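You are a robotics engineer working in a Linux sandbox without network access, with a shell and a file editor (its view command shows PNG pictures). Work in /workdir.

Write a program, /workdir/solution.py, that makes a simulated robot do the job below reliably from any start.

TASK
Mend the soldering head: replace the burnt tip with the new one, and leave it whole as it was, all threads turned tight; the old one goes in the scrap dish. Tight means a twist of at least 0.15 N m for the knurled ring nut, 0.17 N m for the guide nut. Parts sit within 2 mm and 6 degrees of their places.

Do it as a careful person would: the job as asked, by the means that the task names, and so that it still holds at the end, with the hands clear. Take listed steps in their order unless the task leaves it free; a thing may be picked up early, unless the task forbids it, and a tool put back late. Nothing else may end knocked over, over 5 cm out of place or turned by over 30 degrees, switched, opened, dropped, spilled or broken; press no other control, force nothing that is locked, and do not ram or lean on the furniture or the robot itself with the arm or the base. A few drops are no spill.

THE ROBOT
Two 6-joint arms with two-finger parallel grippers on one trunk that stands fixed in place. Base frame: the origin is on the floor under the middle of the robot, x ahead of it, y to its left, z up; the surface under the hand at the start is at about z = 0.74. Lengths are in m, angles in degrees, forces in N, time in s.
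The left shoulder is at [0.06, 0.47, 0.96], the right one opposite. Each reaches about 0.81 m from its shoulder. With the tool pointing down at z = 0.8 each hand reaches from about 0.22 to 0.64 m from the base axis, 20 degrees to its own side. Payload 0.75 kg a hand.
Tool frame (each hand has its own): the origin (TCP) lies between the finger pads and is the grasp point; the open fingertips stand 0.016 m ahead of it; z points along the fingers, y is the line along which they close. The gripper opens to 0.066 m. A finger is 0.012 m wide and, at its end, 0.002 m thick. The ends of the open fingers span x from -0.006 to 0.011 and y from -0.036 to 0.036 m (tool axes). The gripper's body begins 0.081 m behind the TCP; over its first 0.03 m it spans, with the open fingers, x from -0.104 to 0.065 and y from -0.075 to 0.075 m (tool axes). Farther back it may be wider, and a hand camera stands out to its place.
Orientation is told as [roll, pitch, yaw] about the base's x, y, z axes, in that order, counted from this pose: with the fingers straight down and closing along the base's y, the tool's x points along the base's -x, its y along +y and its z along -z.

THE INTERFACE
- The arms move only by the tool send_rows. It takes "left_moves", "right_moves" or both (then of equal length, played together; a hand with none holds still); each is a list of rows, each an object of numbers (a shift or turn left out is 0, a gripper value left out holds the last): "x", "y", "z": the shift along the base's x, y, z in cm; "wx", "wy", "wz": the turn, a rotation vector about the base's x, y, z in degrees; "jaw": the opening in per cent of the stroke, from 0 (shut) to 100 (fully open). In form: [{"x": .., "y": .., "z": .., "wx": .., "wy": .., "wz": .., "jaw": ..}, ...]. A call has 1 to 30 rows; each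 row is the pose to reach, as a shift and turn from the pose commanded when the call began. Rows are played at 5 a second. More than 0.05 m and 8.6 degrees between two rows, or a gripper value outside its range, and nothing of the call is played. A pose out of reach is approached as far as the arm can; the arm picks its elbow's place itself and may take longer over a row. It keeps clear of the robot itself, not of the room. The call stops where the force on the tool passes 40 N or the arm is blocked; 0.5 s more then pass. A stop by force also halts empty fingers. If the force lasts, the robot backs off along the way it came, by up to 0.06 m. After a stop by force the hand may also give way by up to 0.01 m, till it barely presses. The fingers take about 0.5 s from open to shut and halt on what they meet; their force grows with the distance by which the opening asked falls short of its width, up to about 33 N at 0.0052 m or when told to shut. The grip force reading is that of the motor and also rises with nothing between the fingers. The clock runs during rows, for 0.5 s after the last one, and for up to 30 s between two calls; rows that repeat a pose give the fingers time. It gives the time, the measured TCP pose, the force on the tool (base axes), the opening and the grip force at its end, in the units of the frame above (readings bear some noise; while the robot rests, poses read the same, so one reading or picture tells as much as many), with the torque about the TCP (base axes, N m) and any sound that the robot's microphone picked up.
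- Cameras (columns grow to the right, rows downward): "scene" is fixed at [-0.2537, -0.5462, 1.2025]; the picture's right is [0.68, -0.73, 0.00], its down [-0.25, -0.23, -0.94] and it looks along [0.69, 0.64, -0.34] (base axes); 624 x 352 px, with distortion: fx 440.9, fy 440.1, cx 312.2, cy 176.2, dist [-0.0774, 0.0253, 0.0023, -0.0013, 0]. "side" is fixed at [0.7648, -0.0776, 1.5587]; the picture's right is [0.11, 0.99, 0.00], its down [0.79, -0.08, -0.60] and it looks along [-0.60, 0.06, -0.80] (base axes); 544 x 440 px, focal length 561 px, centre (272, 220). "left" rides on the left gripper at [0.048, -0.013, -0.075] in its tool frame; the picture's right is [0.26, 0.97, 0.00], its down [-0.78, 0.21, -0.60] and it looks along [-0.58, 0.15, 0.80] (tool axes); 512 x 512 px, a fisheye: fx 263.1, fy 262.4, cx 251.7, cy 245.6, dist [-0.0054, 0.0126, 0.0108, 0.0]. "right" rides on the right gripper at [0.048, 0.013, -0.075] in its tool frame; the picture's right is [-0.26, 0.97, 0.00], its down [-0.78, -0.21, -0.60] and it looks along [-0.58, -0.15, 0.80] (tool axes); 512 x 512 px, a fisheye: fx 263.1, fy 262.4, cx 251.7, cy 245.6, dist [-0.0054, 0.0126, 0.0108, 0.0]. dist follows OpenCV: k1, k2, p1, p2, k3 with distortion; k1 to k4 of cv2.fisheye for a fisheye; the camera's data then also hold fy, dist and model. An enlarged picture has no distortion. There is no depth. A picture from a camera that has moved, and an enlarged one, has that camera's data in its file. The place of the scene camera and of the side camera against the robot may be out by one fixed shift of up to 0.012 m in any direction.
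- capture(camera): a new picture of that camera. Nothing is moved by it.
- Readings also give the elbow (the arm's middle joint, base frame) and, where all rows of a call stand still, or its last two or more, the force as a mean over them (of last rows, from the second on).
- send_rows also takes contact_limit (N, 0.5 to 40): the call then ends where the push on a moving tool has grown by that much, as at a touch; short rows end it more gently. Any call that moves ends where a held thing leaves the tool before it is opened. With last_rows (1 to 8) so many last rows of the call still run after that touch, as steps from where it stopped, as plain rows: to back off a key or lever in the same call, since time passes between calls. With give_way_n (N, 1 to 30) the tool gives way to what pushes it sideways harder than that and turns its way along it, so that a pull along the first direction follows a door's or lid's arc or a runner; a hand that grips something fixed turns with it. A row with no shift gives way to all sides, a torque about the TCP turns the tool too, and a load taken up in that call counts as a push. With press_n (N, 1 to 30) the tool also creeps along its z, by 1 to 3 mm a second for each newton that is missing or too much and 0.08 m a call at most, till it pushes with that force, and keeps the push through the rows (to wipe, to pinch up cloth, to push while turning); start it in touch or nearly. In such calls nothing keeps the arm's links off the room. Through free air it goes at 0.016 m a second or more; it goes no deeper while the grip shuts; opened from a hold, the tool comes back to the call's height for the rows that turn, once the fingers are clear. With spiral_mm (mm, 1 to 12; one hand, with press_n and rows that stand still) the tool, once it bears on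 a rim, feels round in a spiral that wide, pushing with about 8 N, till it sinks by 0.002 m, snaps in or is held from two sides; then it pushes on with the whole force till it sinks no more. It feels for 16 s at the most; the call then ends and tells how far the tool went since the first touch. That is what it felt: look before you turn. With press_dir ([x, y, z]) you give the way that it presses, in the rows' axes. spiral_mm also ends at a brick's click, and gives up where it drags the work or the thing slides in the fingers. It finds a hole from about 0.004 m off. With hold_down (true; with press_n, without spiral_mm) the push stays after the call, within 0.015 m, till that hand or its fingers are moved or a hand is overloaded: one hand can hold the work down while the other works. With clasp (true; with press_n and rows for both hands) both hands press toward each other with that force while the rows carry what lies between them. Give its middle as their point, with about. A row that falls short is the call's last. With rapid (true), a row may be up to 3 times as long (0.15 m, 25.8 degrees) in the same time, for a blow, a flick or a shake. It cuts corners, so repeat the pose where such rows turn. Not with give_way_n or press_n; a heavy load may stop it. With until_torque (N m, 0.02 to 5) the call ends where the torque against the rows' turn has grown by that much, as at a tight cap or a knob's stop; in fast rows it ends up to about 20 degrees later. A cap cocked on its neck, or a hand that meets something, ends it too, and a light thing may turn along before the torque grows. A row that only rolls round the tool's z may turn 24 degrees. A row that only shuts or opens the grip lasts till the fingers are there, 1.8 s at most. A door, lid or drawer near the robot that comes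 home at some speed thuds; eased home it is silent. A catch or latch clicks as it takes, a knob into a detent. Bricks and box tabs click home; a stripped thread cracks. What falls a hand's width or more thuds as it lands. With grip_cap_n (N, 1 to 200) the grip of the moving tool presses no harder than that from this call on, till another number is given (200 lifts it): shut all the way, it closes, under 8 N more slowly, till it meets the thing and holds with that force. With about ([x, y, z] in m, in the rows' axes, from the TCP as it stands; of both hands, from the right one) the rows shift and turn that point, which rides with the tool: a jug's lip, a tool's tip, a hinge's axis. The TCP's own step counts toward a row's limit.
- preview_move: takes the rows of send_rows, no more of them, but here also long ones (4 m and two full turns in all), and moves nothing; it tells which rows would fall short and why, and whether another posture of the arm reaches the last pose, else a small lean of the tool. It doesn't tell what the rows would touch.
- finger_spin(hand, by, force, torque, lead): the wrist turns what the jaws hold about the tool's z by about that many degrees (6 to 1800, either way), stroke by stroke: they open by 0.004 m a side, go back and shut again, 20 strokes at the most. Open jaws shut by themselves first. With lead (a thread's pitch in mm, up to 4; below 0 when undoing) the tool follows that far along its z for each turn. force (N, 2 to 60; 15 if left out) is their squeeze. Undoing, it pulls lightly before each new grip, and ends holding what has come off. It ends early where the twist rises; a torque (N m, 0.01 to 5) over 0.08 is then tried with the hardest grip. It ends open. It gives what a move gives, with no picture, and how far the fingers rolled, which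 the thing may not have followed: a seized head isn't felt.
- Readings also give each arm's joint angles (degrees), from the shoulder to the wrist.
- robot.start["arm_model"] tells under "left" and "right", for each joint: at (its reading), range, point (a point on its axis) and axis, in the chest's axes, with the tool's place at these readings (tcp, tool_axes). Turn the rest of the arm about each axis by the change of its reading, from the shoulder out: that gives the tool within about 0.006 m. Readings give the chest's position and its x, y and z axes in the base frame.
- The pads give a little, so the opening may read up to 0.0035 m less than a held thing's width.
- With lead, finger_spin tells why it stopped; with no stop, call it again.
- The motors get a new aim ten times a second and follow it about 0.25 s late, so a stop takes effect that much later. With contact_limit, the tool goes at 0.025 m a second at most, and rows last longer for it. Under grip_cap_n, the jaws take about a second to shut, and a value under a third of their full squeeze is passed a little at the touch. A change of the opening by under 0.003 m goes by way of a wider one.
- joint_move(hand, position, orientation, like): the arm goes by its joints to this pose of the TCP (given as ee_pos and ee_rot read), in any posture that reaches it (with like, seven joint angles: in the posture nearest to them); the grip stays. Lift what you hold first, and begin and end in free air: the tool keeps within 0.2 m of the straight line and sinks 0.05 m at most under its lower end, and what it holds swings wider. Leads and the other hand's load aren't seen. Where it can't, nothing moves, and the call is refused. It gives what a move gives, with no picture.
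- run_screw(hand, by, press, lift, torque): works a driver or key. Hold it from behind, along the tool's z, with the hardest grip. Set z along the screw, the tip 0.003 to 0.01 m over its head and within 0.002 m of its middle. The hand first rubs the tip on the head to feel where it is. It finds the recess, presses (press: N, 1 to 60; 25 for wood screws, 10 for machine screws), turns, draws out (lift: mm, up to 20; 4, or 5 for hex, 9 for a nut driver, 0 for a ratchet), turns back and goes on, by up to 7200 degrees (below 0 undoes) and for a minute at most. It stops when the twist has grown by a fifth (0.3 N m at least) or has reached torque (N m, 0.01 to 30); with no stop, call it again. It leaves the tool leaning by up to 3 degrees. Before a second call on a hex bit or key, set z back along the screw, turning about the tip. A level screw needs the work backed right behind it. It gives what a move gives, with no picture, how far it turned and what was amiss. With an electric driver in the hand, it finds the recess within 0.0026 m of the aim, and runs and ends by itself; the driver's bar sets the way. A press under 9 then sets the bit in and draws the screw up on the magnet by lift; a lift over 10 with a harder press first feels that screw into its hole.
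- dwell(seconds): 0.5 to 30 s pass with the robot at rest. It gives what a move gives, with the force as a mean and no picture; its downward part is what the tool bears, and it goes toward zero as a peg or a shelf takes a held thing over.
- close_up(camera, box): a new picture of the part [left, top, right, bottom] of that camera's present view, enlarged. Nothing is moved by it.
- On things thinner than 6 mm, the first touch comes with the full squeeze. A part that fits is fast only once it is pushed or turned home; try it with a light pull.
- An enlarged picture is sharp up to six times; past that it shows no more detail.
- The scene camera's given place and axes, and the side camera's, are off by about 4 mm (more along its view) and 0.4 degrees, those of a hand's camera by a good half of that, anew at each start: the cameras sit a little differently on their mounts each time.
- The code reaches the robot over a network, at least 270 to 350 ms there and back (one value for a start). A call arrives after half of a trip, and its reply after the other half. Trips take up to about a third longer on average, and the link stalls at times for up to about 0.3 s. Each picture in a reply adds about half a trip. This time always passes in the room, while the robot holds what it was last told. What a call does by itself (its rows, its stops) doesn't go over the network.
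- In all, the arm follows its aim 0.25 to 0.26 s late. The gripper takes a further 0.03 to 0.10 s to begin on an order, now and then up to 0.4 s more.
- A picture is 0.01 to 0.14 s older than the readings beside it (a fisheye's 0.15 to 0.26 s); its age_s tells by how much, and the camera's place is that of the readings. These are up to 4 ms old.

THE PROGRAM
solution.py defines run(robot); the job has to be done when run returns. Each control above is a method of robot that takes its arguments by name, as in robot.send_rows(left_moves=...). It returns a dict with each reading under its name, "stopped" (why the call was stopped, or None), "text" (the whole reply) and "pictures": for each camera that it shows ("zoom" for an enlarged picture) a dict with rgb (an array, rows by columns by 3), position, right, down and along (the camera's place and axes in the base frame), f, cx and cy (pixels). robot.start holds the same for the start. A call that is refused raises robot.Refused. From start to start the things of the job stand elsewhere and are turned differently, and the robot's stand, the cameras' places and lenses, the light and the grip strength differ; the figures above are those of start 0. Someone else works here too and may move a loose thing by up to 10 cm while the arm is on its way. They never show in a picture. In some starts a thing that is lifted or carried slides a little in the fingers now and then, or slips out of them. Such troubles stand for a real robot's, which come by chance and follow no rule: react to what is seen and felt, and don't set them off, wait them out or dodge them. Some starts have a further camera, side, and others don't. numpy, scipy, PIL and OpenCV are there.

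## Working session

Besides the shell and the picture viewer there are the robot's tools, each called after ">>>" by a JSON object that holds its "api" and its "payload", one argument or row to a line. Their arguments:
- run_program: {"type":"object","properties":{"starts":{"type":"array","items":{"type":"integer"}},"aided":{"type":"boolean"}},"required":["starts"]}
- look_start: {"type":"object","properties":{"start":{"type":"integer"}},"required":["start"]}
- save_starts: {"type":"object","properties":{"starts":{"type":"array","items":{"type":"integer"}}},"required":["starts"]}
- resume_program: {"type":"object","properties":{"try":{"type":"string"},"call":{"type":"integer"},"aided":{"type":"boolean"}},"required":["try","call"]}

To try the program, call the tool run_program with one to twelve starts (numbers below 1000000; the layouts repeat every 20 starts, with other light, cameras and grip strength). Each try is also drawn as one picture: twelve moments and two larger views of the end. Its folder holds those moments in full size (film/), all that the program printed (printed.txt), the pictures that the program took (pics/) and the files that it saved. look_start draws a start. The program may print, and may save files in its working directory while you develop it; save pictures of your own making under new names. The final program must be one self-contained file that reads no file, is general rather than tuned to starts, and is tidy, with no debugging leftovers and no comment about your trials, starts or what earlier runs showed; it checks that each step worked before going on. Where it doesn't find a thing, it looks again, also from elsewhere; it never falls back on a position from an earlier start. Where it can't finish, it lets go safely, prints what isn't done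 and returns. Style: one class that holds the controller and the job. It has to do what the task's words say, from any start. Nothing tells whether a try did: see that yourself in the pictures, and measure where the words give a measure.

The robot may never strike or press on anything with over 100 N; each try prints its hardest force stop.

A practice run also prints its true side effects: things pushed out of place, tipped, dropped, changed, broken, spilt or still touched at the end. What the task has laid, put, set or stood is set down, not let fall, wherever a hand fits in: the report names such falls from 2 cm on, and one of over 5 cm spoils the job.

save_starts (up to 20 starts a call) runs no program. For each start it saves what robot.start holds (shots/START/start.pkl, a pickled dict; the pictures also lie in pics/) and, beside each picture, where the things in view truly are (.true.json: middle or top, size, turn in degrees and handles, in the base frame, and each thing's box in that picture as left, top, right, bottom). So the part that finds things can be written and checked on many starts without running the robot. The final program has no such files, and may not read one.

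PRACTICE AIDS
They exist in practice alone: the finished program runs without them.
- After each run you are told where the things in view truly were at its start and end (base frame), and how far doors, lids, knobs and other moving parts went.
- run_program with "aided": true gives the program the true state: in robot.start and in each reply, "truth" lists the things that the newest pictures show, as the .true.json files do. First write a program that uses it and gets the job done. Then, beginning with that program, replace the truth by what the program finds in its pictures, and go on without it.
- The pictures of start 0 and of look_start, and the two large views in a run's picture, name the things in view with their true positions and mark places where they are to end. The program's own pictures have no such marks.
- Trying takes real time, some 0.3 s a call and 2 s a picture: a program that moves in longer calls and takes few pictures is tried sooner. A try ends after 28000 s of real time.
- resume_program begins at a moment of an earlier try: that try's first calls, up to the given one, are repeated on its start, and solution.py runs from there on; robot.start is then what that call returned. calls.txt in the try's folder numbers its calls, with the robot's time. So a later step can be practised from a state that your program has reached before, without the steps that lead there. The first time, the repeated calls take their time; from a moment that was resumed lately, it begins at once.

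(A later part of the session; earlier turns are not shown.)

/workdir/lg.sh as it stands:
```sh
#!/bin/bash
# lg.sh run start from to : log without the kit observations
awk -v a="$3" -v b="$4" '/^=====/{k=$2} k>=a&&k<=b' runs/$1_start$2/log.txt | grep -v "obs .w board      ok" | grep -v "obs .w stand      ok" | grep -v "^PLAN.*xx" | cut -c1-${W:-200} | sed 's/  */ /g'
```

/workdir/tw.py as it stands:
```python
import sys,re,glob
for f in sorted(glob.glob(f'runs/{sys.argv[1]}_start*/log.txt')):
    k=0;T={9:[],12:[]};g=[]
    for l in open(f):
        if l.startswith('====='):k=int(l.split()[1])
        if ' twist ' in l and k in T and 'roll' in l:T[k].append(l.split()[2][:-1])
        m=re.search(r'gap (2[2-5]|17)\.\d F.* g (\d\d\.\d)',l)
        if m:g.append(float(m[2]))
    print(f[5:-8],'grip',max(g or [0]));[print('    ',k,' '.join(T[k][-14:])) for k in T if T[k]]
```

```bash
cd /workdir; cp -r src src_040; python tw.py 040; W=190 ./lg.sh 040 181 5 6 | grep -v "obs .w\|settle\|miss" | head -120
```

```text
040_start126 grip 33.6
     9 0.04 0.08 0.24 0.30 0.28
     12 -0.01 0.02 0.04 0.00 0.01 0.07 0.12 0.20 0.24 0.30 0.30
040_start130 grip 33.5
     9 0.05 0.07 0.23 0.30 0.27 0.30
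     12 0.02 0.02 0.02 0.05 0.02 0.02 0.14 0.11 0.11 0.17 0.22 0.27 0.29 0.31
040_start135 grip 33.7
     9 -0.00 -0.02 0.16 0.20 0.25 0.28 0.29 0.50
     12 0.02 0.00 0.02 0.02 0.01 0.03 0.08 0.09 0.22 0.34 0.41
040_start180 grip 33.5
     9 0.02 0.08 0.24 0.34
     12 0.01 0.07 0.03 0.03 0.11 0.21 0.18 0.16 0.05 0.21 0.26 0.34
040_start181 grip 33.8
     9 0.05 0.04 0.27 0.02 0.31
     12 0.05 0.02 -0.01 0.02 0.02 0.03 0.17 0.25 0.26 0.32
040_start182 grip 33.5
     9 0.04 0.08 0.16 0.18 0.22 0.23 0.26 0.29 0.41
     12 0.04 0.03 0.08 0.03 0.05 0.22 0.23 0.26 0.27 0.24 0.12 0.09 0.21 0.35
040_start183 grip 33.6
     9 -0.01 0.00 0.01 0.01 0.09 0.22 0.29 0.28
     12 0.05 0.02 -0.01 0.10 0.13 0.19 0.26 0.25 0.25 0.18 -0.01 0.12 0.16 0.37
040_start184 grip 33.7
     9 0.04 0.00 0.16 0.15 0.21 0.20 0.30 0.31
     12 0.04 0.03 0.04 0.06 0.01 0.06 0.19 0.17 0.30 0.34
040_start185 grip 33.5
     9 0.05 0.03 0.21 0.25 0.24 0.28 0.42
     12 0.01 0.06 0.06 0.08 0.00 0.05 0.05 0.11 0.19 0.22 0.29 0.33
040_start186 grip 33.5
     9 0.00 0.03 0.23 0.02 0.04 0.31 0.50
     12 0.00 0.01 0.05 0.06 0.05 0.05 0.18 0.12 0.11 0.17 0.22 0.23 0.30 0.30
040_start187 grip 33.5
     9 0.05 0.03 0.24 0.27 0.07 0.21 0.54
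     12 0.06 0.01 0.04 0.05 0.05 0.02 0.02 0.32 0.38
040_start188 grip 33.6
     9 0.06 0.03 0.20 0.02 0.15 0.22 0.27 0.26 0.33
     12 0.01 0.01 0.01 0.04 0.07 0.06 0.13 0.10 0.14 0.26 0.34
===== 5 take off the sleeve and the ring nut
TAKES sleeve 20 0.1s
PLAN sleeve left lean 0 tool 0 side 0
 171 glide l tcp [ -1.19 1.43 944.8 ] z [-0.09 0.35] hd -149.9 gap 33.8 F [-1.7 1.7 0.3] M [0.11 0.08 0.04] q [ 51. 42. 48. 4. 90. -100.] g 0.0
 172 sweep l tcp [ 2. -3.01 941.43] z [ 0.1 -0.12] hd -44.8 gap 33.8 F [ 3.1 -4.4 1. ] M [ 0.02 -0.07 0. ] q [50. 43. 46. 4. 90. 5.] g 0.0
 174 glide l tcp [ 0.91 -2.75 892.4 ] z [-0.31 0.33] hd -44.7 gap 25.7 F [ 2.4 -3.5 0.1] M [-0.01 0. -0.01] q [50. 44. 53. 4. 82. 6.] g 0.1
 176 obs lz sleeve ok ag 0.68 n 186 sur 1.4 [-0.34 0.26 0.48 -0.09 -0.04 -0.01] 0.1s [ -0.66 0.1 852.01] z [0. 0.] yaw -44.8 TRUE[176] [ 0. 0. 852.] yaw -90.0 tilt 0
 177 glide l tcp [ 1.44 -1.71 874.12] z [-0.11 -0.11] hd -44.9 gap 25.7 F [-1.1 1.9 -0.7] M [ 0.03 0.02 -0.02] q [50. 44. 56. 4. 79. 5.] g 0.0
 178 gap l tcp [ 1.44 -1.81 874.12] z [-0.11 -0.11] hd -44.9 gap 11.5 F [ 0.7 -0.1 -0.3] M [0.07 0.07 0.03] q [50. 44. 56. 4. 79. 5.] g 12.9
 179 glide l tcp [ 1.06 -1.62 889.71] z [-0.64 0.36] hd -44.9 gap 11.5 F [ 3. -3.5 -2.4] M [-0.03 -0.1 0.01] q [50. 44. 54. 4. 82. 5.] g 12.1
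 180 glide l tcp [ 0.55 -1.13 945.14] z [-0.21 0.1 ] hd -45.0 gap 11.5 F [ 6.3 -6.8 0.6] M [ 0.03 0.13 -0.02] q [50. 43. 46. 4. 91. 5.] g 11.9
PLAN put board [-58. 194. 750.8] tilt 0 tool 0
 181 glide l tcp [ 0.98 -1.54 979.03] z [ 0.09 -0.27] hd -45.0 gap 11.5 F [ 1.2 -1. 0.6] M [ 0.11 0.06 -0.04] q [50. 43. 38. 4. 97. 5.] g 12.4
 182 sweep l tcp [-55.62 189.66 975.13] z [ 0.19 -0.29] hd -45.4 gap 11.5 F [ 4.1 -3.6 -0.6] M [ 0.07 0.13 -0.01] q [ 39. 4. 102. 4. 74. -7.] g 11.9
 184 obs lz sleeve NO ag 0.51 n 253 sur 1.1 [-0.25 -0.16 0.02 -0.66 -0.94 -0.01] 0.1s [-57.16 191.68 953.57] z [-0.31 0.11] yaw -45.2 TRUE[184] [-57. 191. 953.] yaw -88.0 tilt 3
 185 obs lz sleeve NO ag 0.50 n 255 sur 0.4 [-0.35 -0.19 0.31 -0.67 -1.05 0.02] 0.1s [-57.25 191.67 953.57] z [-0.32 0.11] yaw -45.2 TRUE[185] [-57. 191. 953.] yaw -88.0 tilt 3
 186 obs lz sleeve ok ag 0.49 n 255 sur 0.3 [-0.46 -0.22 0.17 -0.81 -0.52 0.1 ] 0.1s [-57.73 191.95 953.73] z [-0.12 1.04] yaw -45.2 TRUE[186] [-57. 191. 953.] yaw -88.0 tilt 3
 187 glide l tcp [-56.64 192.31 808.83] z [-0.03 0.62] hd -45.4 gap 11.5 F [-0.5 -0.7 -2.7] M [-0.07 -0.04 0.03] q [ 39. 20. 116. 3. 45. -6.] g 12.0
 189 obs lz sleeve NO ag 0.55 n 254 sur 0.7 [ 0.17 0.05 0.26 0.19 -0.91 0.13] 0.1s [-58.74 194.92 787.06] z [0.12 0.1 ] yaw -45.1 TRUE[189] [-58. 194. 787.] yaw -88.0 tilt 2
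 190 obs lz sleeve ok ag 0.55 n 250 sur 0.5 [ 0.65 0.24 0.27 0.76 -2.28 -0.22] 0.1s [-58. 194.62 787.44] z [-2.02 1.2 ] yaw -45.4 TRUE[190] [-58. 194. 787.] yaw -88.0 tilt 2
 193 glide l tcp [-55.64 191.92 791.39] z [-1.89 1.72] hd -45.4 gap 11.5 F [-1.8 1.9 0.8] M [-0.03 -0.15 -0.03] q [ 39. 23. 114. 4. 45. -7.] g 11.5
 194 glide l tcp [-52.42 188.75 791.35] z [-1.59 1.41] hd -44.8 gap 11.5 F [-1.1 0.2 1.3] M [-0.12 -0.12 0.04] q [ 39. 24. 113. 4. 45. -6.] g 11.4
 195 gap l tcp [-52.72 188.94 791.15] z [-1.59 1.41] hd -44.8 gap 26.4 F [ 2. -0.7 0.2] M [0.06 0.13 0.02] q [ 39. 24. 113. 4. 45. -6.] g 0.1
 196 glide l tcp [-50.81 187.74 827.72] z [-1.21 1.27] hd -44.8 gap 26.4 F [ 1.7 -1.1 1.1] M [0.06 0.13 0.02] q [ 39. 19. 112. 4. 50. -6.] g 0.1
 198 obs lz sleeve ok ag 0.55 n 237 sur 2.5 [-0.62 0.18 2.25 -0.09 0.08 0. ] 0.1s [-54.75 191.27 769.47] z [0.06 0.04] yaw -44.8 TRUE[198] [-55. 191. 771.] yaw -83.0 tilt 0
 199 obs lz ring nut ok ag 0.74 n 392 sur 2.4 [-0.67 -0.03 -0.77 0.08 -0.48 0. ] 0.1s [-55.19 191.64 758.96] z [-0.22 0.24] yaw -44.8 TRUE[199] [-55. 191. 759.] yaw 126.0 tilt 0
 201 obs lz burnt tip ok ag 0.82 n 27 sur 0.2 [-0.02 -0.11 -0.02 -0.03 -0.04 0. ] 0.1s [-54.85 191.26 781.38] z [0.15 0.01] yaw -44.8 TRUE[201] [-55. 191. 781.] yaw -83.0 tilt 0
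!!!!! TROUBLE 201 Trouble('the burnt tip came along in the sleeve') ['bare_tip:1494']
TAKES sleeve 14 0.1s
PLAN sleeve left lean 0 tool 0 side -0
 202 glide l tcp [-50.62 187.76 944.7 ] z [-1.08 1.06] hd -44.7 gap 26.4 F [-0.3 0.6 0.3] M [-0.09 -0.02 0. ] q [ 39. 7. 103. 4. 71. -6.] g 0.0
 203 sweep l tcp [-52.55 190.69 942.53] z [-0.07 -0.11] hd -29.6 gap 26.4 F [-3. 2.6 -1.5] M [-0.12 -0.08 0.03] q [ 38. 6. 105. 4. 68. 8.] g 0.1
 205 glide l tcp [-52.44 189.99 814.13] z [-0.18 0.06] hd -29.7 gap 26.4 F [-2.3 2.6 0.9] M [-0.08 -0.05 0.02] q [ 38. 19. 115. 4. 46. 8.] g 0.2
 207 obs lz sleeve ok ag 0.76 n 179 sur 2.0 [-0.4 -0.11 1.5 -0.09 0.08 0.01] 0.1s [-54.91 191.37 769.85] z [ 0.23 -0.01] yaw -29.8 TRUE[207] [-55. 191. 771.] yaw -83.0 tilt 0
 208 glide l tcp [-52.66 190.62 791.36] z [-0.29 0.17] hd -29.9 gap 26.4 F [-2.6 1.5 -1.1] M [-0.13 -0.09 0.03] q [ 38. 22. 115. 4. 42. 8.] g 0.1
 210 gap l tcp [-51.06 188.84 791.92] z [ 0.05 -0.26] hd -29.6 gap 11.8 F [-3. 2.2 -1. ] M [-0.07 -0.07 0.03] q [ 38. 22. 115. 4. 42. 8.] g 10.9
 211 glide l tcp [-51.44 188.78 812.27] z [-0.06 -0.12] hd -29.5 gap 11.8 F [ 2.2 -2.1 -2.1] M [-0.04 0.02 0.04] q [ 39. 20. 114. 4. 45. 9.] g 10.9
 212 glide l tcp [-52.5 189.09 866.46] z [-0.03 -0.16] hd -29.7 gap 11.8 F [-0.9 0.8 -1.8] M [-0.14 -0.1 0.07] q [ 39. 13. 112. 4. 54. 8.] g 11.3
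PLAN put board [ 60. 215. 748.] tilt 0 tool 0
 213 glide l tcp [-54.41 190.95 975.77] z [-0.03 -0.23] hd -29.9 gap 11.8 F [-1.9 2. -2.4] M [ 0. -0.06 -0.01] q [ 39. 4. 101. 4. 74. 8.] g 11.1
 214 sweep l tcp [ 66.07 213.9 972.8 ] z [-0.09 0.15] hd -29.7 gap 11.8 F [ 0.4 -0.9 -0.9] M [ 0.1 0.11 -0.01] q [27. 20. 78. 4. 81. -3.] g 11.2
 216 obs lz sleeve ok ag 0.57 n 268 sur 1.6 [-0.35 -0.46 1.57 -0.17 0.11 0.18] 0.1s [ 61.82 216.06 952.26] z [ 0.53 -0.28] yaw -29.7 TRUE[216] [ 62. 215. 952.] yaw -83.0 tilt 0
 217 glide l tcp [ 64.84 212.42 803.34] z [ 0.31 -0.02] hd -29.7 gap 11.8 F [-0.7 0.4 -0.9] M [-0.02 0.08 -0.03] q [27. 33. 93. 4. 53. -3.] g 10.9
 219 obs lz sleeve ok ag 0.58 n 262 sur 0.6 [-0.13 -0.05 0.5 0.09 -0.34 0.03] 0.1s [ 60.82 214.31 783.26] z [-0.18 -0.04] yaw -29.7 TRUE[219] [ 61. 214. 783.] yaw -83.0 tilt 0
 221 glide l tcp [ 64.64 212.59 788.99] z [ 0.34 -0.18] hd -30.2 gap 11.8 F [-6.5 3.4 3.8] M [ 0.04 -0.03 -0.03] q [27. 34. 93. 4. 51. -3.] g 10.7
 222 glide l tcp [ 66.03 211.89 788.8 ] z [ 0.8 -0.22] hd -30.1 gap 11.8 F [0.6 0.4 5.3] M [ 0.11 0.1 -0.04] q [27. 34. 93. 4. 51. -3.] g 10.4
 223 gap l tcp [ 65.93 211.99 788.7 ] z [ 0.8 -0.22] hd -30.1 gap 25.7 F [-2.2 1. 1.9] M [-0.07 -0.16 -0.02] q [27. 34. 94. 4. 51. -3.] g 0.1
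 224 glide l tcp [ 63.78 213.18 819.58] z [0.49 0.05] hd -29.9 gap 25.7 F [ 5.7 -2.5 -2.4] M [0.01 0.19 0.05] q [27. 31. 93. 3. 55. -3.] g 0.1
 226 obs lz sleeve ok ag 0.54 n 244 sur 2.9 [-2.18 0.18 2.27 -0.38 -0.19 0.01] 0.2s [ 60.94 215.2 766.7 ] z [0.03 0.33] yaw -30.0 TRUE[226] [ 60. 215. 768.] yaw -84.0 tilt 0
 227 obs lz ring nut ok ag 0.71 n 404 sur 1.6 [-0.02 -0.29 -0.83 -0.03 -0.48 -0.01] 0.1s [ 60.73 214.97 756.26] z [-0.28 0.54] yaw -30.0 TRUE[227] [ 61. 215. 756.] yaw 128.0 tilt 0
 229 obs lz burnt tip ok ag 0.76 n 30 sur 1.2 [-0.38 0.15 -0.65 0.11 -0.52 0.01] 0.1s [ 60.77 215.5 777.98] z [-0.45 0.54] yaw -30.0 TRUE[229] [ 60. 216. 778.] yaw -84.0 tilt 0
!!!!! TROUBLE 229 Trouble('the burnt tip came along in the sleeve') ['bare_tip:1494']
TAKES sleeve 14 0.2s
PLAN sleeve left lean 0 tool 0 side -0
 230 glide l tcp [ 65.76 212.99 938.39] z [0.27 0.13] hd -29.9 gap 25.7 F [ 1.1 -0.5 -1.3] M [-0.09 -0.14 0.01] q [27. 22. 83. 3. 74. -3.] g 0.1
 231 sweep l tcp [ 63.23 214.18 939.2 ] z [-0.26 -0.14] hd -29.8 gap 25.7 F [-1.1 -1.1 -1.8] M [ 0.03 -0.12 -0.03] q [27. 22. 83. 4. 75. -3.] g 0.1
 233 glide l tcp [ 63.77 212.45 812.91] z [ 0.04 -0.62] hd -30.2 gap 25.7 F [-4.4 1. 0.4] M [-0.04 -0.13 0. ] q [27. 32. 93. 4. 55. -4.] g 0.0
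 235 obs lz sleeve ok ag 0.74 n 180 sur 2.0 [-0.59 -0.02 1.59 -0.09 -0.03 -0. ] 0.1s [ 60.85 215.26 766.98] z [0.01 0.44] yaw -30.0 TRUE[235] [ 60. 215. 768.] yaw -84.0 tilt 0
 237 glide l tcp [ 62.42 213.91 788.03] z [ 0.07 -0.42] hd -30.3 gap 25.7 F [-2.2 2. -1. ] M [ 0. -0.07 -0.01] q [27. 34. 94. 4. 51. -4.] g 0.0
 240 gap l tcp [ 63.43 213.72 789.34] z [ 0.12 -0.41] hd -29.6 gap 11.8 F [-1.7 2.3 -0.7] M [ 0.08 0.03 -0.04] q [27. 34. 94. 4. 51. -3.] g 11.9
 241 glide l tcp [ 63.52 214.24 807.66] z [ 0.02 -0.36] hd -29.7 gap 11.8 F [ 4.2 -2.2 -2.6] M [ 0. -0.11 -0.03] q [27. 32. 93. 4. 54. -3.] g 11.8
 242 glide l tcp [ 63.01 213.19 863.8 ] z [ 0.08 -0.42] hd -29.7 gap 11.8 F [ 1.5 -1.3 -1.6] M [-0.01 -0.13 -0.01] q [27. 27. 91. 4. 62. -3.] g 11.6
PLAN put board [-58. 194. 750.8] tilt 0 tool 0
 243 glide l tcp [ 63.89 214.24 974.97] z [ 0.15 -0.38] hd -29.7 gap 11.8 F [ 1.9 -1.3 -1. ] M [-0.02 -0.16 -0.01] q [27. 20. 79. 4. 80. -3.] g 11.7
 244 sweep l tcp [-56.21 194.18 977.27] z [ 0.47 -0.17] hd -44.7 gap 11.8 F [-2.5 1.9 -2.2] M [-0.11 -0.08 0. ] q [ 38. 3. 102. 4. 74. -6.] g 11.9
 246 obs lz sleeve NO ag 0.54 n 264 sur 1.4 [-0.7 -0.43 1.12 -0.69 0.96 0.05] 0.1s [-57.56 196.41 955.2 ] z [-0.28 0.06] yaw -45.1 TRUE[246] [-58. 196. 956.] yaw -99.0 tilt 0
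 247 obs lz sleeve ok ag 0.54 n 266 sur 0.6 [-0.91 -0.5 1.42 -0.81 1.15 0.16] 0.1s [-58.43 196.59 956.68] z [ 1.1 -0.18] yaw -44.9 TRUE[247] [-58. 196. 956.] yaw -99.0 tilt 0
 248 glide l tcp [-55.08 190.7 808.46] z [ 1.44 -0.29] hd -45.0 gap 11.8 F [ 0.1 -0.9 -2.1] M [-0.07 -0.14 -0.03] q [ 39. 19. 116. 3. 43. -5.] g 12.1
 250 obs lz sleeve NO ag 0.56 n 260 sur 0.6 [ 0.06 0.03 0.39 0.13 -0.64 -0.01] 0.1s [-57.57 193.45 787.6 ] z [ 0.09 -0.1 ] yaw -45.3 TRUE[250] [-57. 193. 787.] yaw -99.0 tilt 1
 251 obs lz sleeve ok ag 0.55 n 258 sur 0.3 [ 0.21 0.09 0.48 0.36 -1.2 -0.34] 0.1s [-57.35 193.36 788.08] z [-1. 0.51] yaw -45.6 TRUE[251] [-57. 193. 787.] yaw -99.0 tilt 1
 253 glide l tcp [-53.58 191.33 791.92] z [ 0.66 -0.05] hd -44.4 gap 11.8 F [ 2.1 -1.6 4.4] M [0.06 0.14 0. ] q [ 39. 22. 116. 3. 41. -6.] g 11.8
 254 glide l tcp [-53.13 190.07 792.01] z [ 0.89 -0.27] hd -44.2 gap 11.8 F [-1.2 0.9 1.4] M [-0.11 -0.12 0.02] q [ 39. 22. 116. 3. 40. -5.] g 11.7
 255 gap l tcp [-53.42 190.19 792.01] z [ 0.82 -0.2 ] hd -44.2 gap 25.7 F [-0.9 0.6 0.4] M [-0.09 -0.1 0.02] q [ 39. 22. 116. 3. 41. -5.] g 0.1
 256 glide l tcp [-53.49 189.12 827.97] z [ 0.92 -0.34] hd -44.4 gap 25.7 F [-1.8 0.8 -1. ] M [-0.08 -0.13 -0.04] q [ 39. 17. 115. 3. 46. -5.] g 0.1
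 258 obs lz sleeve ok ag 0.56 n 236 sur 2.5 [-0.73 0.41 2.24 -0.13 -0.04 0. ] 0.1s [-55.35 192.81 769.48] z [0.02 0.12] yaw -44.8 TRUE[258] [-56. 193. 771.] yaw -98.0 tilt 0
 259 obs lz ring nut ok ag 0.75 n 393 sur 2.3 [-0.64 -0.29 -0.66 0.04 -0.41 0.01] 0.1s [-55.92 192.99 758.99] z [-0.19 0.31] yaw -44.8 TRUE[259] [-56. 193. 759.] yaw 114.0 tilt 0
 261 obs lz burnt tip ok ag 0.79 n 29 sur 1.1 [-0.35 0.11 -0.67 -0.03 -0.55 -0. ] 0.1s [-55.55 193.11 780.86] z [-0.17 0.45] yaw -44.8 TRUE[261] [-56. 193. 781.] yaw -98.0 tilt 0
!!!!! TROUBLE 261 Trouble('the burnt tip came along in the sleeve') ['bare_tip:1494']
TAKES sleeve 14 0.2s
PLAN sleeve left lean 0 tool 0 side -0
 262 glide l tcp [-54.81 190.49 941.16] z [ 1.14 -0.22] hd -43.8 gap 25.7 F [-0.3 -0.5 -1.6] M [-0.04 0.05 -0.02] q [ 39. 5. 107. 3. 67. -5.] g 0.0
 263 sweep l tcp [-52.98 191.66 942.93] z [-0.07 -0.09] hd -29.7 gap 25.7 F [-1.3 0.5 0.6] M [0.02 0.09 0.01] q [ 38. 6. 105. 4. 68. 8.] g 0.0
 265 glide l tcp [-53.89 190.89 813. ] z [-0.45 -0.15] hd -29.7 gap 25.7 F [-1.4 1.9 -0.6] M [-0.08 -0.02 0.04] q [ 38. 19. 115. 4. 45. 8.] g 0.1
 267 obs lz sleeve ok ag 0.73 n 181 sur 2.3 [-0.54 0.02 1.76 -0.08 0.01 -0.01] 0.1s [-55.51 192.95 769.94] z [0.17 0.09] yaw -29.8 TRUE[267] [-56. 193. 771.] yaw -98.0 tilt 0
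 268 glide l tcp [-53.86 191.84 790.94] z [-0.21 0.09] hd -29.7 gap 25.7 F [-1.9 1.6 0.4] M [-0.09 -0.07 0. ] q [ 38. 22. 116. 4. 42. 8.] g 0.0
 271 gap l tcp [-53.03 191.54 791.25] z [-0.16 0.18] hd -29.7 gap 11.2 F [-2.5 1.8 0.1] M [-0.1 -0.09 0.07] q [ 38. 22. 115. 4. 42. 8.] g 12.6
 272 glide l tcp [-51.26 189.87 812.79] z [-0.13 0.13] hd -29.3 gap 11.2 F [ 1.8 -1.2 -1.4] M [ 0.15 0.09 -0.03] q [ 38. 20. 114. 4. 46. 9.] g 12.7
 273 glide l tcp [-52.24 190.58 866.31] z [-0.14 0.23] hd -29.5 gap 11.2 F [ 1.5 -2.4 -0.6] M [0.05 0.14 0.01] q [ 38. 13. 112. 4. 55. 9.] g 13.0
PLAN put board [ 60. 215. 748.] tilt 0 tool 0
 274 glide l tcp [-52.8 190.89 971.53] z [-0.21 0.18] hd -29.4 gap 11.2 F [ 1.9 -0.6 0. ] M [ 0.06 0. -0.01] q [ 38. 4. 101. 4. 74. 9.] g 12.8
 275 sweep l tcp [ 63.36 213.85 971.01] z [-0.2 0.53] hd -29.8 gap 11.2 F [-1. 0.7 -1.2] M [ 0.04 -0.06 0.02] q [27. 20. 79. 3. 81. -3.] g 13.3
 277 obs lz sleeve ok ag 0.75 n 259 sur 1.2 [-0.44 -0.16 1.21 -0.16 -0.13 0.03] 0.1s [ 60.73 215.45 950.79] z [ 0.12 -0.08] yaw -29.9 TRUE[277] [ 61. 215. 951.] yaw -99.0 tilt 0
 278 glide l tcp [ 61.08 212.44 805.24] z [-0.09 0.61] hd -30.1 gap 11.2 F [-3.6 0.5 -0.1] M [-0.03 -0.13 -0.04] q [27. 32. 93. 3. 54. -3.] g 13.1
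 280 obs lz sleeve ok ag 0.76 n 254 sur 0.5 [-0.23 -0.03 0.47 0.01 0.03 -0. ] 0.1s [ 58.54 214.28 786.14] z [ 0.15 -0.19] yaw -30.3 TRUE[280] [ 59. 214. 785.] yaw -99.0 tilt 0
 282 glide l tcp [ 63.73 212.91 786.84] z [0.18 0.35] hd -30.2 gap 11.2 F [0.1 0.9 3.7] M [ 0.09 0.07 -0.06] q [27. 35. 93. 3. 51. -3.] g 13.6
 283 gap l tcp [ 64.01 212.59 786.84] z [0.27 0.3 ] hd -30.1 gap 26.4 F [ 1.1 -0.4 -0.4] M [ 0.12 0.11 -0.05] q [27. 35. 93. 3. 51. -3.] g 0.0
 284 glide l tcp [ 64.93 212.46 819.78] z [0.18 0.34] hd -29.7 gap 26.4 F [ 5.3 -3.1 -2.3] M [ 0.11 0.11 -0.05] q [27. 31. 92. 3. 56. -3.] g 0.2
 286 obs lz sleeve ok ag 0.71 n 233 sur 1.1 [-0.36 0.29 0.88 -0.16 0.12 -0. ] 0.1s [ 60.95 214.87 766.28] z [0.13 0.07] yaw -30.3 TRUE[286] [ 61. 215. 766.] yaw -100.0 tilt 0
 287 obs lz ring nut ok ag 0.74 n 398 sur 1.4 [-0.19 -0.32 -0.21 0.1 -0.53 0.01] 0.1s [ 60.67 214.71 756.1 ] z [-0.26 0.21] yaw -30.3 TRUE[287] [ 61. 215. 756.] yaw 114.0 tilt 0
 289 obs lz burnt tip NO ag 0.10 n 31 sur 0.2 [-0.09 0.04 -0.06 -0.03 -0.05 0. ] 0.1s [ 60.95 214.88 778.29] z [0.08 0.13] yaw -30.3 TRUE[289] [-55. 193. 781.] yaw -98.0 tilt 0
MARK 6 290 t 554.0 wall 07:58:43
===== 6 scrap the burnt tip
TAKES burnt tip 14 0.2s
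TAKES burnt tip 14 0.1s
TAKES burnt tip 23 0.4s
PLAN burnt tip left lean 10 tool 10 side -0
 291 glide l tcp [ 64.23 213.4 942.4 ] z [0.39 0.29] hd -29.5 gap 26.4 F [-4.2 3.7 -1.8] M [ 0.02 -0.14 0.02] q [27. 21. 83. 3. 75. -3.] g 0.1
 292 sweep l tcp [-55.13 192.71 944.18] z [ 7.42 -7.59] hd -44.5 gap 26.4 F [ 0.2 0.1 -1.4] M [-0.11 -0.07 0.04] q [ 38. -1. 114. 5. 55. -8.] g 0.0
 294 glide l tcp [-53.12 191.72 836.5 ] z [ 7.41 -7.63] hd -44.8 gap 25.4 F [ 0. -0.2 -3.4] M [-0.14 -0.09 0.05] q [ 38. 11. 123. 6. 35. -9.] g 0.1
 296 obs lz burnt tip ok ag 0.80 n 105 sur 0.9 [0.75 0.39 0.24 0.03 0.42 0. ] 0.1s [-54.7 192.84 780.88] z [0.01 0.24] yaw -44.8 TRUE[296] [-55. 193. 781.] yaw -98.0 tilt 0
 297 glide l tcp [-53.59 191.46 795.69] z [ 6.99 -7.43] hd -44.7 gap 17.4 F [-0.4 0.1 0.1] M [0.03 0.14 0. ] q [ 38. 18. 124. 7. 28. -10.] g 0.0
 298 gap l tcp [-53.33 191.11 795.68] z [ 7.12 -7.58] hd -44.7 gap 7.7 F [ 0.3 -0.5 0.3] M [0.02 0.15 0.06] q [ 38. 18. 124. 7. 28. -10.] g 32.9
 299 glide l tcp [-53.53 191.36 818.13] z [ 7.13 -7.4 ] hd -44.6 gap 7.7 F [ 1.3 0.1 -1.7] M [0.05 0.13 0.06] q [ 38. 14. 123. 6. 32. -9.] g 33.3
 300 glide l tcp [-53.57 190.89 829.53] z [ 7.09 -7.44] hd -44.5 gap 7.7 F [ 0.6 0.5 -1.8] M [-0.1 -0.07 0.04] q [ 38. 13. 123. 6. 34. -9.] g 32.7
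TAKES burnt tip 14 0.1s
TAKES burnt tip 23 0.3s
PLAN put board [ -70. -125. 748.] tilt 0 tool 10
 301 glide l tcp [-54.91 191.29 979.2 ] z [ 7.1 -7.41] hd -44.2 gap 7.7 F [-1.7 1.4 -2.7] M [-0.02 0.06 0. ] q [ 38. -3. 109. 5. 63. -7.] g 32.4
 302 sweep l tcp [ -69.58 -125.15 976.19] z [ 10.39 -14.33] hd -44.8 gap 7.7 F [ 2.5 -5.9 2.3] M [0.14 0.03 0.01] q [64. 46. 36. 0. 80. 18.] g 32.8
 304 obs lz burnt tip ok ag 0.75 n 122 sur 0.7 [-0.04 -0.29 0.14 -0.09 0.2 0.09] 0.1s [ -70.37 -125.1 959.62] z [-3.12 6.85] yaw -45.4 TRUE[304] [ -70. -126. 959.] yaw -99.0 tilt 8
```

```bash
cd /workdir; W=190 ./lg.sh 040 184 4 6 | grep -v "obs .w\|settle" | head -70
```

```text
===== 4 unscrew the ring nut
PLAN turn ring nut left lean 0.0 hd 30
 127 glide l tcp [ 5.11 172.42 945.6 ] z [ 1.66 -7.29] hd -90.8 gap 31.8 F [ 3.4 -1.9 0.7] M [ 0.11 0.1 -0.01] q [ 27. 8. 103. 9. 63. -64.] g 0.0
 miss [-0.92 -0.03 -3.39]
 128 sweep l tcp [ -8.44 -7.08 939.75] z [-0.22 0.19] hd -148.4 gap 31.8 F [-3.7 3.9 -2.3] M [-0.11 -0.11 0.01] q [ 49. 32. 66. 3. 80. -98.] g 0.1
 130 glide l tcp [ -9.04 -6.82 865.09] z [-0.21 0.14] hd -148.1 gap 33.6 F [-1.9 2. -1.2] M [ 0.02 -0.05 0. ] q [ 49. 36. 75. 3. 68. -97.] g 0.0
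 miss [ 0.78 -0.82 0.91]
 132 obs lz ring nut ok ag 0.55 n 425 sur 1.6 [-0.26 -0.09 0.24 0.31 0.04 -0. ] 0.1s [ -8.47 -7.72 833.02] z [0. 0.] yaw 1.7 TRUE[132] [ -8. -7. 833.] yaw -88.0 tilt 0
 133 glide l tcp [ -8.16 -6.85 843.45] z [-0. 0.07] hd -148.1 gap 33.6 F [ 2.5 -1.6 0.3] M [ 0.07 0.12 -0.02] q [ 49. 37. 76. 3. 65. -97.] g 0.1
 miss [-0.14 -0.81 0.05]
 140 obs lz ring nut ok ag 0.65 n 438 sur 0.8 [ 0.07 -0.05 0.35 0.17 0.03 -0. ] 0.1s [ -8.3 -7.28 834.42] z [0. 0.] yaw 1.9 TRUE[140] [ -8. -7. 834.] yaw 129.0 tilt 0
 146 obs lz ring nut ok ag 0.67 n 437 sur 0.6 [-0.03 -0.09 -0.06 0.15 0.05 0.02] 0.1s [ -8.62 -6.64 835.66] z [0. 0.] yaw 2.0 TRUE[146] [ -8. -7. 835.] yaw -56.0 tilt 0
 151 obs lz ring nut ok ag 0.67 n 436 sur 0.8 [ 0.01 -0.1 -0.2 0.17 0.07 -0.01] 0.1s [ -8.73 -6.37 836.74] z [0. 0.] yaw 2.0 TRUE[151] [ -8. -7. 836.] yaw 120.0 tilt 0
 156 obs lz ring nut ok ag 0.65 n 440 sur 0.6 [ 0.01 0.09 -0.01 0.15 0.04 -0. ] 0.1s [ -9.32 -5.77 837.34] z [0. 0.] yaw 2.2 TRUE[156] [ -9. -6. 837.] yaw 116.0 tilt 0
 160 obs lz ring nut ok ag 0.65 n 436 sur 2.1 [ 0.18 -0.34 0.26 0.2 0.15 0.01] 0.1s [ -9.17 -5.91 837.68] z [0. 0.] yaw 2.2 TRUE[160] [ -9. -6. 837.] yaw -66.0 tilt 0
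 166 obs lz ring nut ok ag 0.67 n 439 sur 1.2 [ 0.16 -0.12 0.1 0.17 0.11 -0.01] 0.1s [ -9.18 -5.87 837.51] z [0. 0.] yaw 2.2 TRUE[166] [ -9. -6. 837.] yaw 111.0 tilt 0
MARK 5 168 t 376.1 wall 07:52:37
===== 5 take off the sleeve and the ring nut
TAKES sleeve 19 0.1s
PLAN sleeve left lean 0 tool 0 side 0
 169 glide l tcp [-10.25 -5.9 935.31] z [-0.8 0.71] hd -147.8 gap 34.6 F [-3. 2.5 -2.8] M [-0.03 -0.14 -0.02] q [ 49. 32. 67. 3. 80. -97.] g 0.0
 miss [ 1.36 -0.44 5.68]
 170 sweep l tcp [ -6.82 -8.53 943.31] z [ 0.23 -0.21] hd -42.9 gap 34.6 F [-0.2 0.5 0. ] M [-0.01 -0.06 0. ] q [49. 32. 66. 3. 80. 8.] g 0.2
 172 glide l tcp [ -6.24 -7.82 894.98] z [-0.08 -0.04] hd -42.9 gap 26.6 F [ 2.1 -4.1 0.2] M [0.07 0.07 0. ] q [49. 34. 71. 3. 73. 8.] g 0.1
 miss [-0.59 -0.21 0.02]
 174 obs lz sleeve ok ag 0.74 n 182 sur 0.9 [-0.3 0.09 0.32 -0.01 -0.06 -0. ] 0.1s [ -9.01 -5.91 852. ] z [0. 0.] yaw -42.8 TRUE[174] [ -9. -6. 852.] yaw -87.0 tilt 0
 175 glide l tcp [ -6.92 -6.34 873.75] z [-0.21 0.21] hd -42.9 gap 26.6 F [-1.4 2.4 0.2] M [ 0.09 0.12 -0.01] q [49. 35. 73. 3. 70. 8.] g 0.1
 miss [ 0.17 -1.65 -0.74]
 177 gap l tcp [ -6.89 -8.36 873.76] z [-0.1 -0.28] hd -42.7 gap 11.5 F [-1.6 2.5 -0.4] M [-0.08 -0.05 0.02] q [49. 35. 73. 3. 69. 8.] g 10.3
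!!!!! TROUBLE 178 Trouble('the sleeve left the fingers') ['bare_tip:1489', 'shelve:1485', 'carry:1463', 'take:1805', 'take:1342', 'glide:1786', 'glide:870', 'follow:1790', 'follow:853', 'sen
FIND 178 sleeve
 STOP 179 send_rows stopped in row 6 (left hand): the held thing left the tool; the commanded pose is now the measured one
!!!!! TROUBLE 179 Trouble('the left arm was stopped in row 6 (left hand): the held thing left the tool; the commanded pose is now the measured one')
FIND 179 sleeve
 181 sweep l tcp [ -9.26 -5.4 938.15] z [-0.05 0.13] hd -49.9 gap 0.8 F [ 0. -0.6 -0.9] M [-0.05 0. -0.04] q [49. 31. 68. 3. 79. 1.] g 0.0
 182 gap l tcp [ -9.06 -5.4 938.35] z [-0.05 0.13] hd -49.9 gap 65.9 F [ 0.3 -0.4 -1.7] M [-0.04 0. -0.03] q [49. 32. 68. 3. 79. 1.] g 0.1
 184 obs lz sleeve ok ag 0.71 n 170 sur 0.4 [ 0.04 -0.12 0.61 -0.07 -0.06 -0. ] 0.1s [ -8.88 -6.25 852.5 ] z [-0.06 0.06] yaw 2.1 TRUE[184] [ -9. -6. 852.] yaw -81.0 tilt 0
FOUND 184 sleeve stand [ -8.88 -6.25 852.5 ] z [-0.06 0.06] yaw 2.1 tilt 0 TRUE[184] [ -9. -6. 852.] yaw -81.0 tilt 0
TAKES sleeve 19 0.1s
PLAN sleeve left lean 0 tool 0 side -0
 185 sweep l tcp [ -6.07 -9.24 938.61] z [ 0.07 -0.12] hd -42.7 gap 65.9 F [ 4.1 -4.8 2.4] M [0.05 0.1 0.03] q [49. 32. 66. 3. 80. 8.] g 0.0
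 187 glide l tcp [ -7.47 -6.79 896.03] z [-0.1 0.19] hd -42.9 gap 25.9 F [-1.3 1.9 -0.4] M [ 0.09 0.04 -0.04] q [49. 34. 72. 3. 73. 8.] g 0.0
 miss [ 0.84 -1.56 -0.55]
 189 obs lz sleeve ok ag 0.74 n 183 sur 1.0 [-0.16 0.17 0.06 -0.03 -0.15 -0. ] 0.1s [ -8.81 -6.19 852.55] z [-0.11 0.14] yaw -42.8 TRUE[189] [ -9. -6. 852.] yaw -81.0 tilt 0
 190 glide l tcp [ -5.76 -9.37 873.51] z [ 0.2 -0.31] hd -42.9 gap 25.9 F [ 3.6 -3.7 -0.6] M [0.02 0.1 0.01] q [49. 35. 73. 3. 69. 8.] g 0.1
 miss [-0.92 1.2 0.05]
 194 gap l tcp [ -6.91 -7.76 872.57] z [0.11 0.04] hd -42.9 gap 11.4 F [-2.2 1.4 0.3] M [-0.02 0.02 0.02] q [49. 35. 74. 3. 69. 8.] g 12.8
 195 glide l tcp [ -8.3 -7.07 892.15] z [0.06 0.28] hd -43.0 gap 11.5 F [-2. 1.2 -2.2] M [-0.14 -0.03 0. ] q [49. 34. 72. 2. 72. 8.] g 8.7
 miss [ 1.41 -0.71 2.42]
 196 glide l tcp [ -7.96 -7.64 943.91] z [-0.31 0.32] hd -43.0 gap 11.5 F [-2.4 3. -3.1] M [-0.15 -0.09 -0.01] q [49. 32. 65. 3. 81. 8.] g 9.2
 miss [ 1.13 -0.16 3.66]
PLAN put board [-58. 194. 750.8] tilt 0 tool 0
 197 glide l tcp [ -9.37 -6.74 970.46] z [-0.52 0.53] hd -42.9 gap 11.5 F [-2.5 3.3 -3. ] M [-0.08 -0.14 0. ] q [49. 31. 62. 3. 86. 8.] g 9.2
 miss [ 1.45 -0.91 1.49]
 198 sweep l tcp [-55.73 190.86 975.68] z [ 0.71 -0.21] hd -30.2 gap 11.5 F [ 2.6 -1.7 0.4] M [ 0.08 0.12 -0.05] q [ 33. -3. 110. 2. 71. 5.] g 9.0
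 200 obs lz sleeve ok ag 0.75 n 245 sur 0.9 [ 0.26 -0.05 -1.06 -0.12 -1. 0.01] 0.1s [-57.23 192.35 954.48] z [-1.59 0.91] yaw -30.1 TRUE[200] [-57. 192. 953.] yaw -66.0 tilt 2
 201 glide l tcp [-55.73 194.6 809.56] z [-0.73 0.65] hd -30.0 gap 11.5 F [ 0. 0.5 -2.3] M [ 0. 0.1 -0.02] q [ 33. 15. 123. 3. 41. 5.] g 9.2
 miss [ 0.13 -1.79 -0.86]
 203 obs lz sleeve ok ag 0.75 n 250 sur 0.3 [ 0.08 0.05 -0.06 0.04 -0.09 -0.01] 0.1s [-58.15 195.48 788.48] z [-0.23 0.13] yaw -30.0 TRUE[203] [-58. 195. 788.] yaw -66.0 tilt 0
 206 glide l tcp [-54.31 192.19 790.41] z [-0.39 0.43] hd -30.3 gap 11.5 F [-2.4 1.5 6.1] M [0.11 0.17 0.01] q [ 33. 18. 123. 3. 37. 5.] g 8.9
 miss [-1.44 0.64 -2.19]
 207 gap l tcp [-54.24 192.08 790.29] z [-0.45 0.34] hd -30.3 gap 26.6 F [-3.5 1.8 1.9] M [-0.01 -0.02 -0.03] q [ 33. 18. 123. 3. 37. 4.] g 0.0
 208 glide l tcp [-52.93 190.01 828.05] z [-0.05 -0.04] hd -30.1 gap 26.6 F [-0.1 0. -0.3] M [ 0.06 0. -0.02] q [ 33. 13. 122. 3. 43. 5.] g 0.1
 miss [-1.41 2.11 -2.76]
 210 obs lz sleeve ok ag 0.78 n 229 sur 1.0 [ 0.24 -0.09 0.79 0. -0.07 0. ] 0.1s [-56.01 192.95 769.07] z [-0.05 0.03] yaw -30.2 TRUE[210] [-56. 193. 769.] yaw -66.0 tilt 0
 211 obs lz ring nut ok ag 0.75 n 396 sur 1.8 [-0.58 -0.1 -0.08 -0.77 0.11 0.01] 0.1s [-56.44 193.1 758.93] z [0.37 0.5 ] yaw -30.2 TRUE[211] [-56. 193. 759.] yaw 132.0 tilt 0
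 213 obs lz burnt tip NO ag 0.17 n 27 sur 0.7 [-0.21 -0.06 -0.44 0.07 -0.25 0. ] 0.1s [-56.09 192.99 781.12] z [0.25 0.1 ] yaw -30.2 TRUE[213] [ -9. -6. 862.] yaw -80.0 tilt 0
MARK 6 214 t 453.6 wall 07:54:52
===== 6 scrap the burnt tip
TAKES burnt tip 19 0.1s
```

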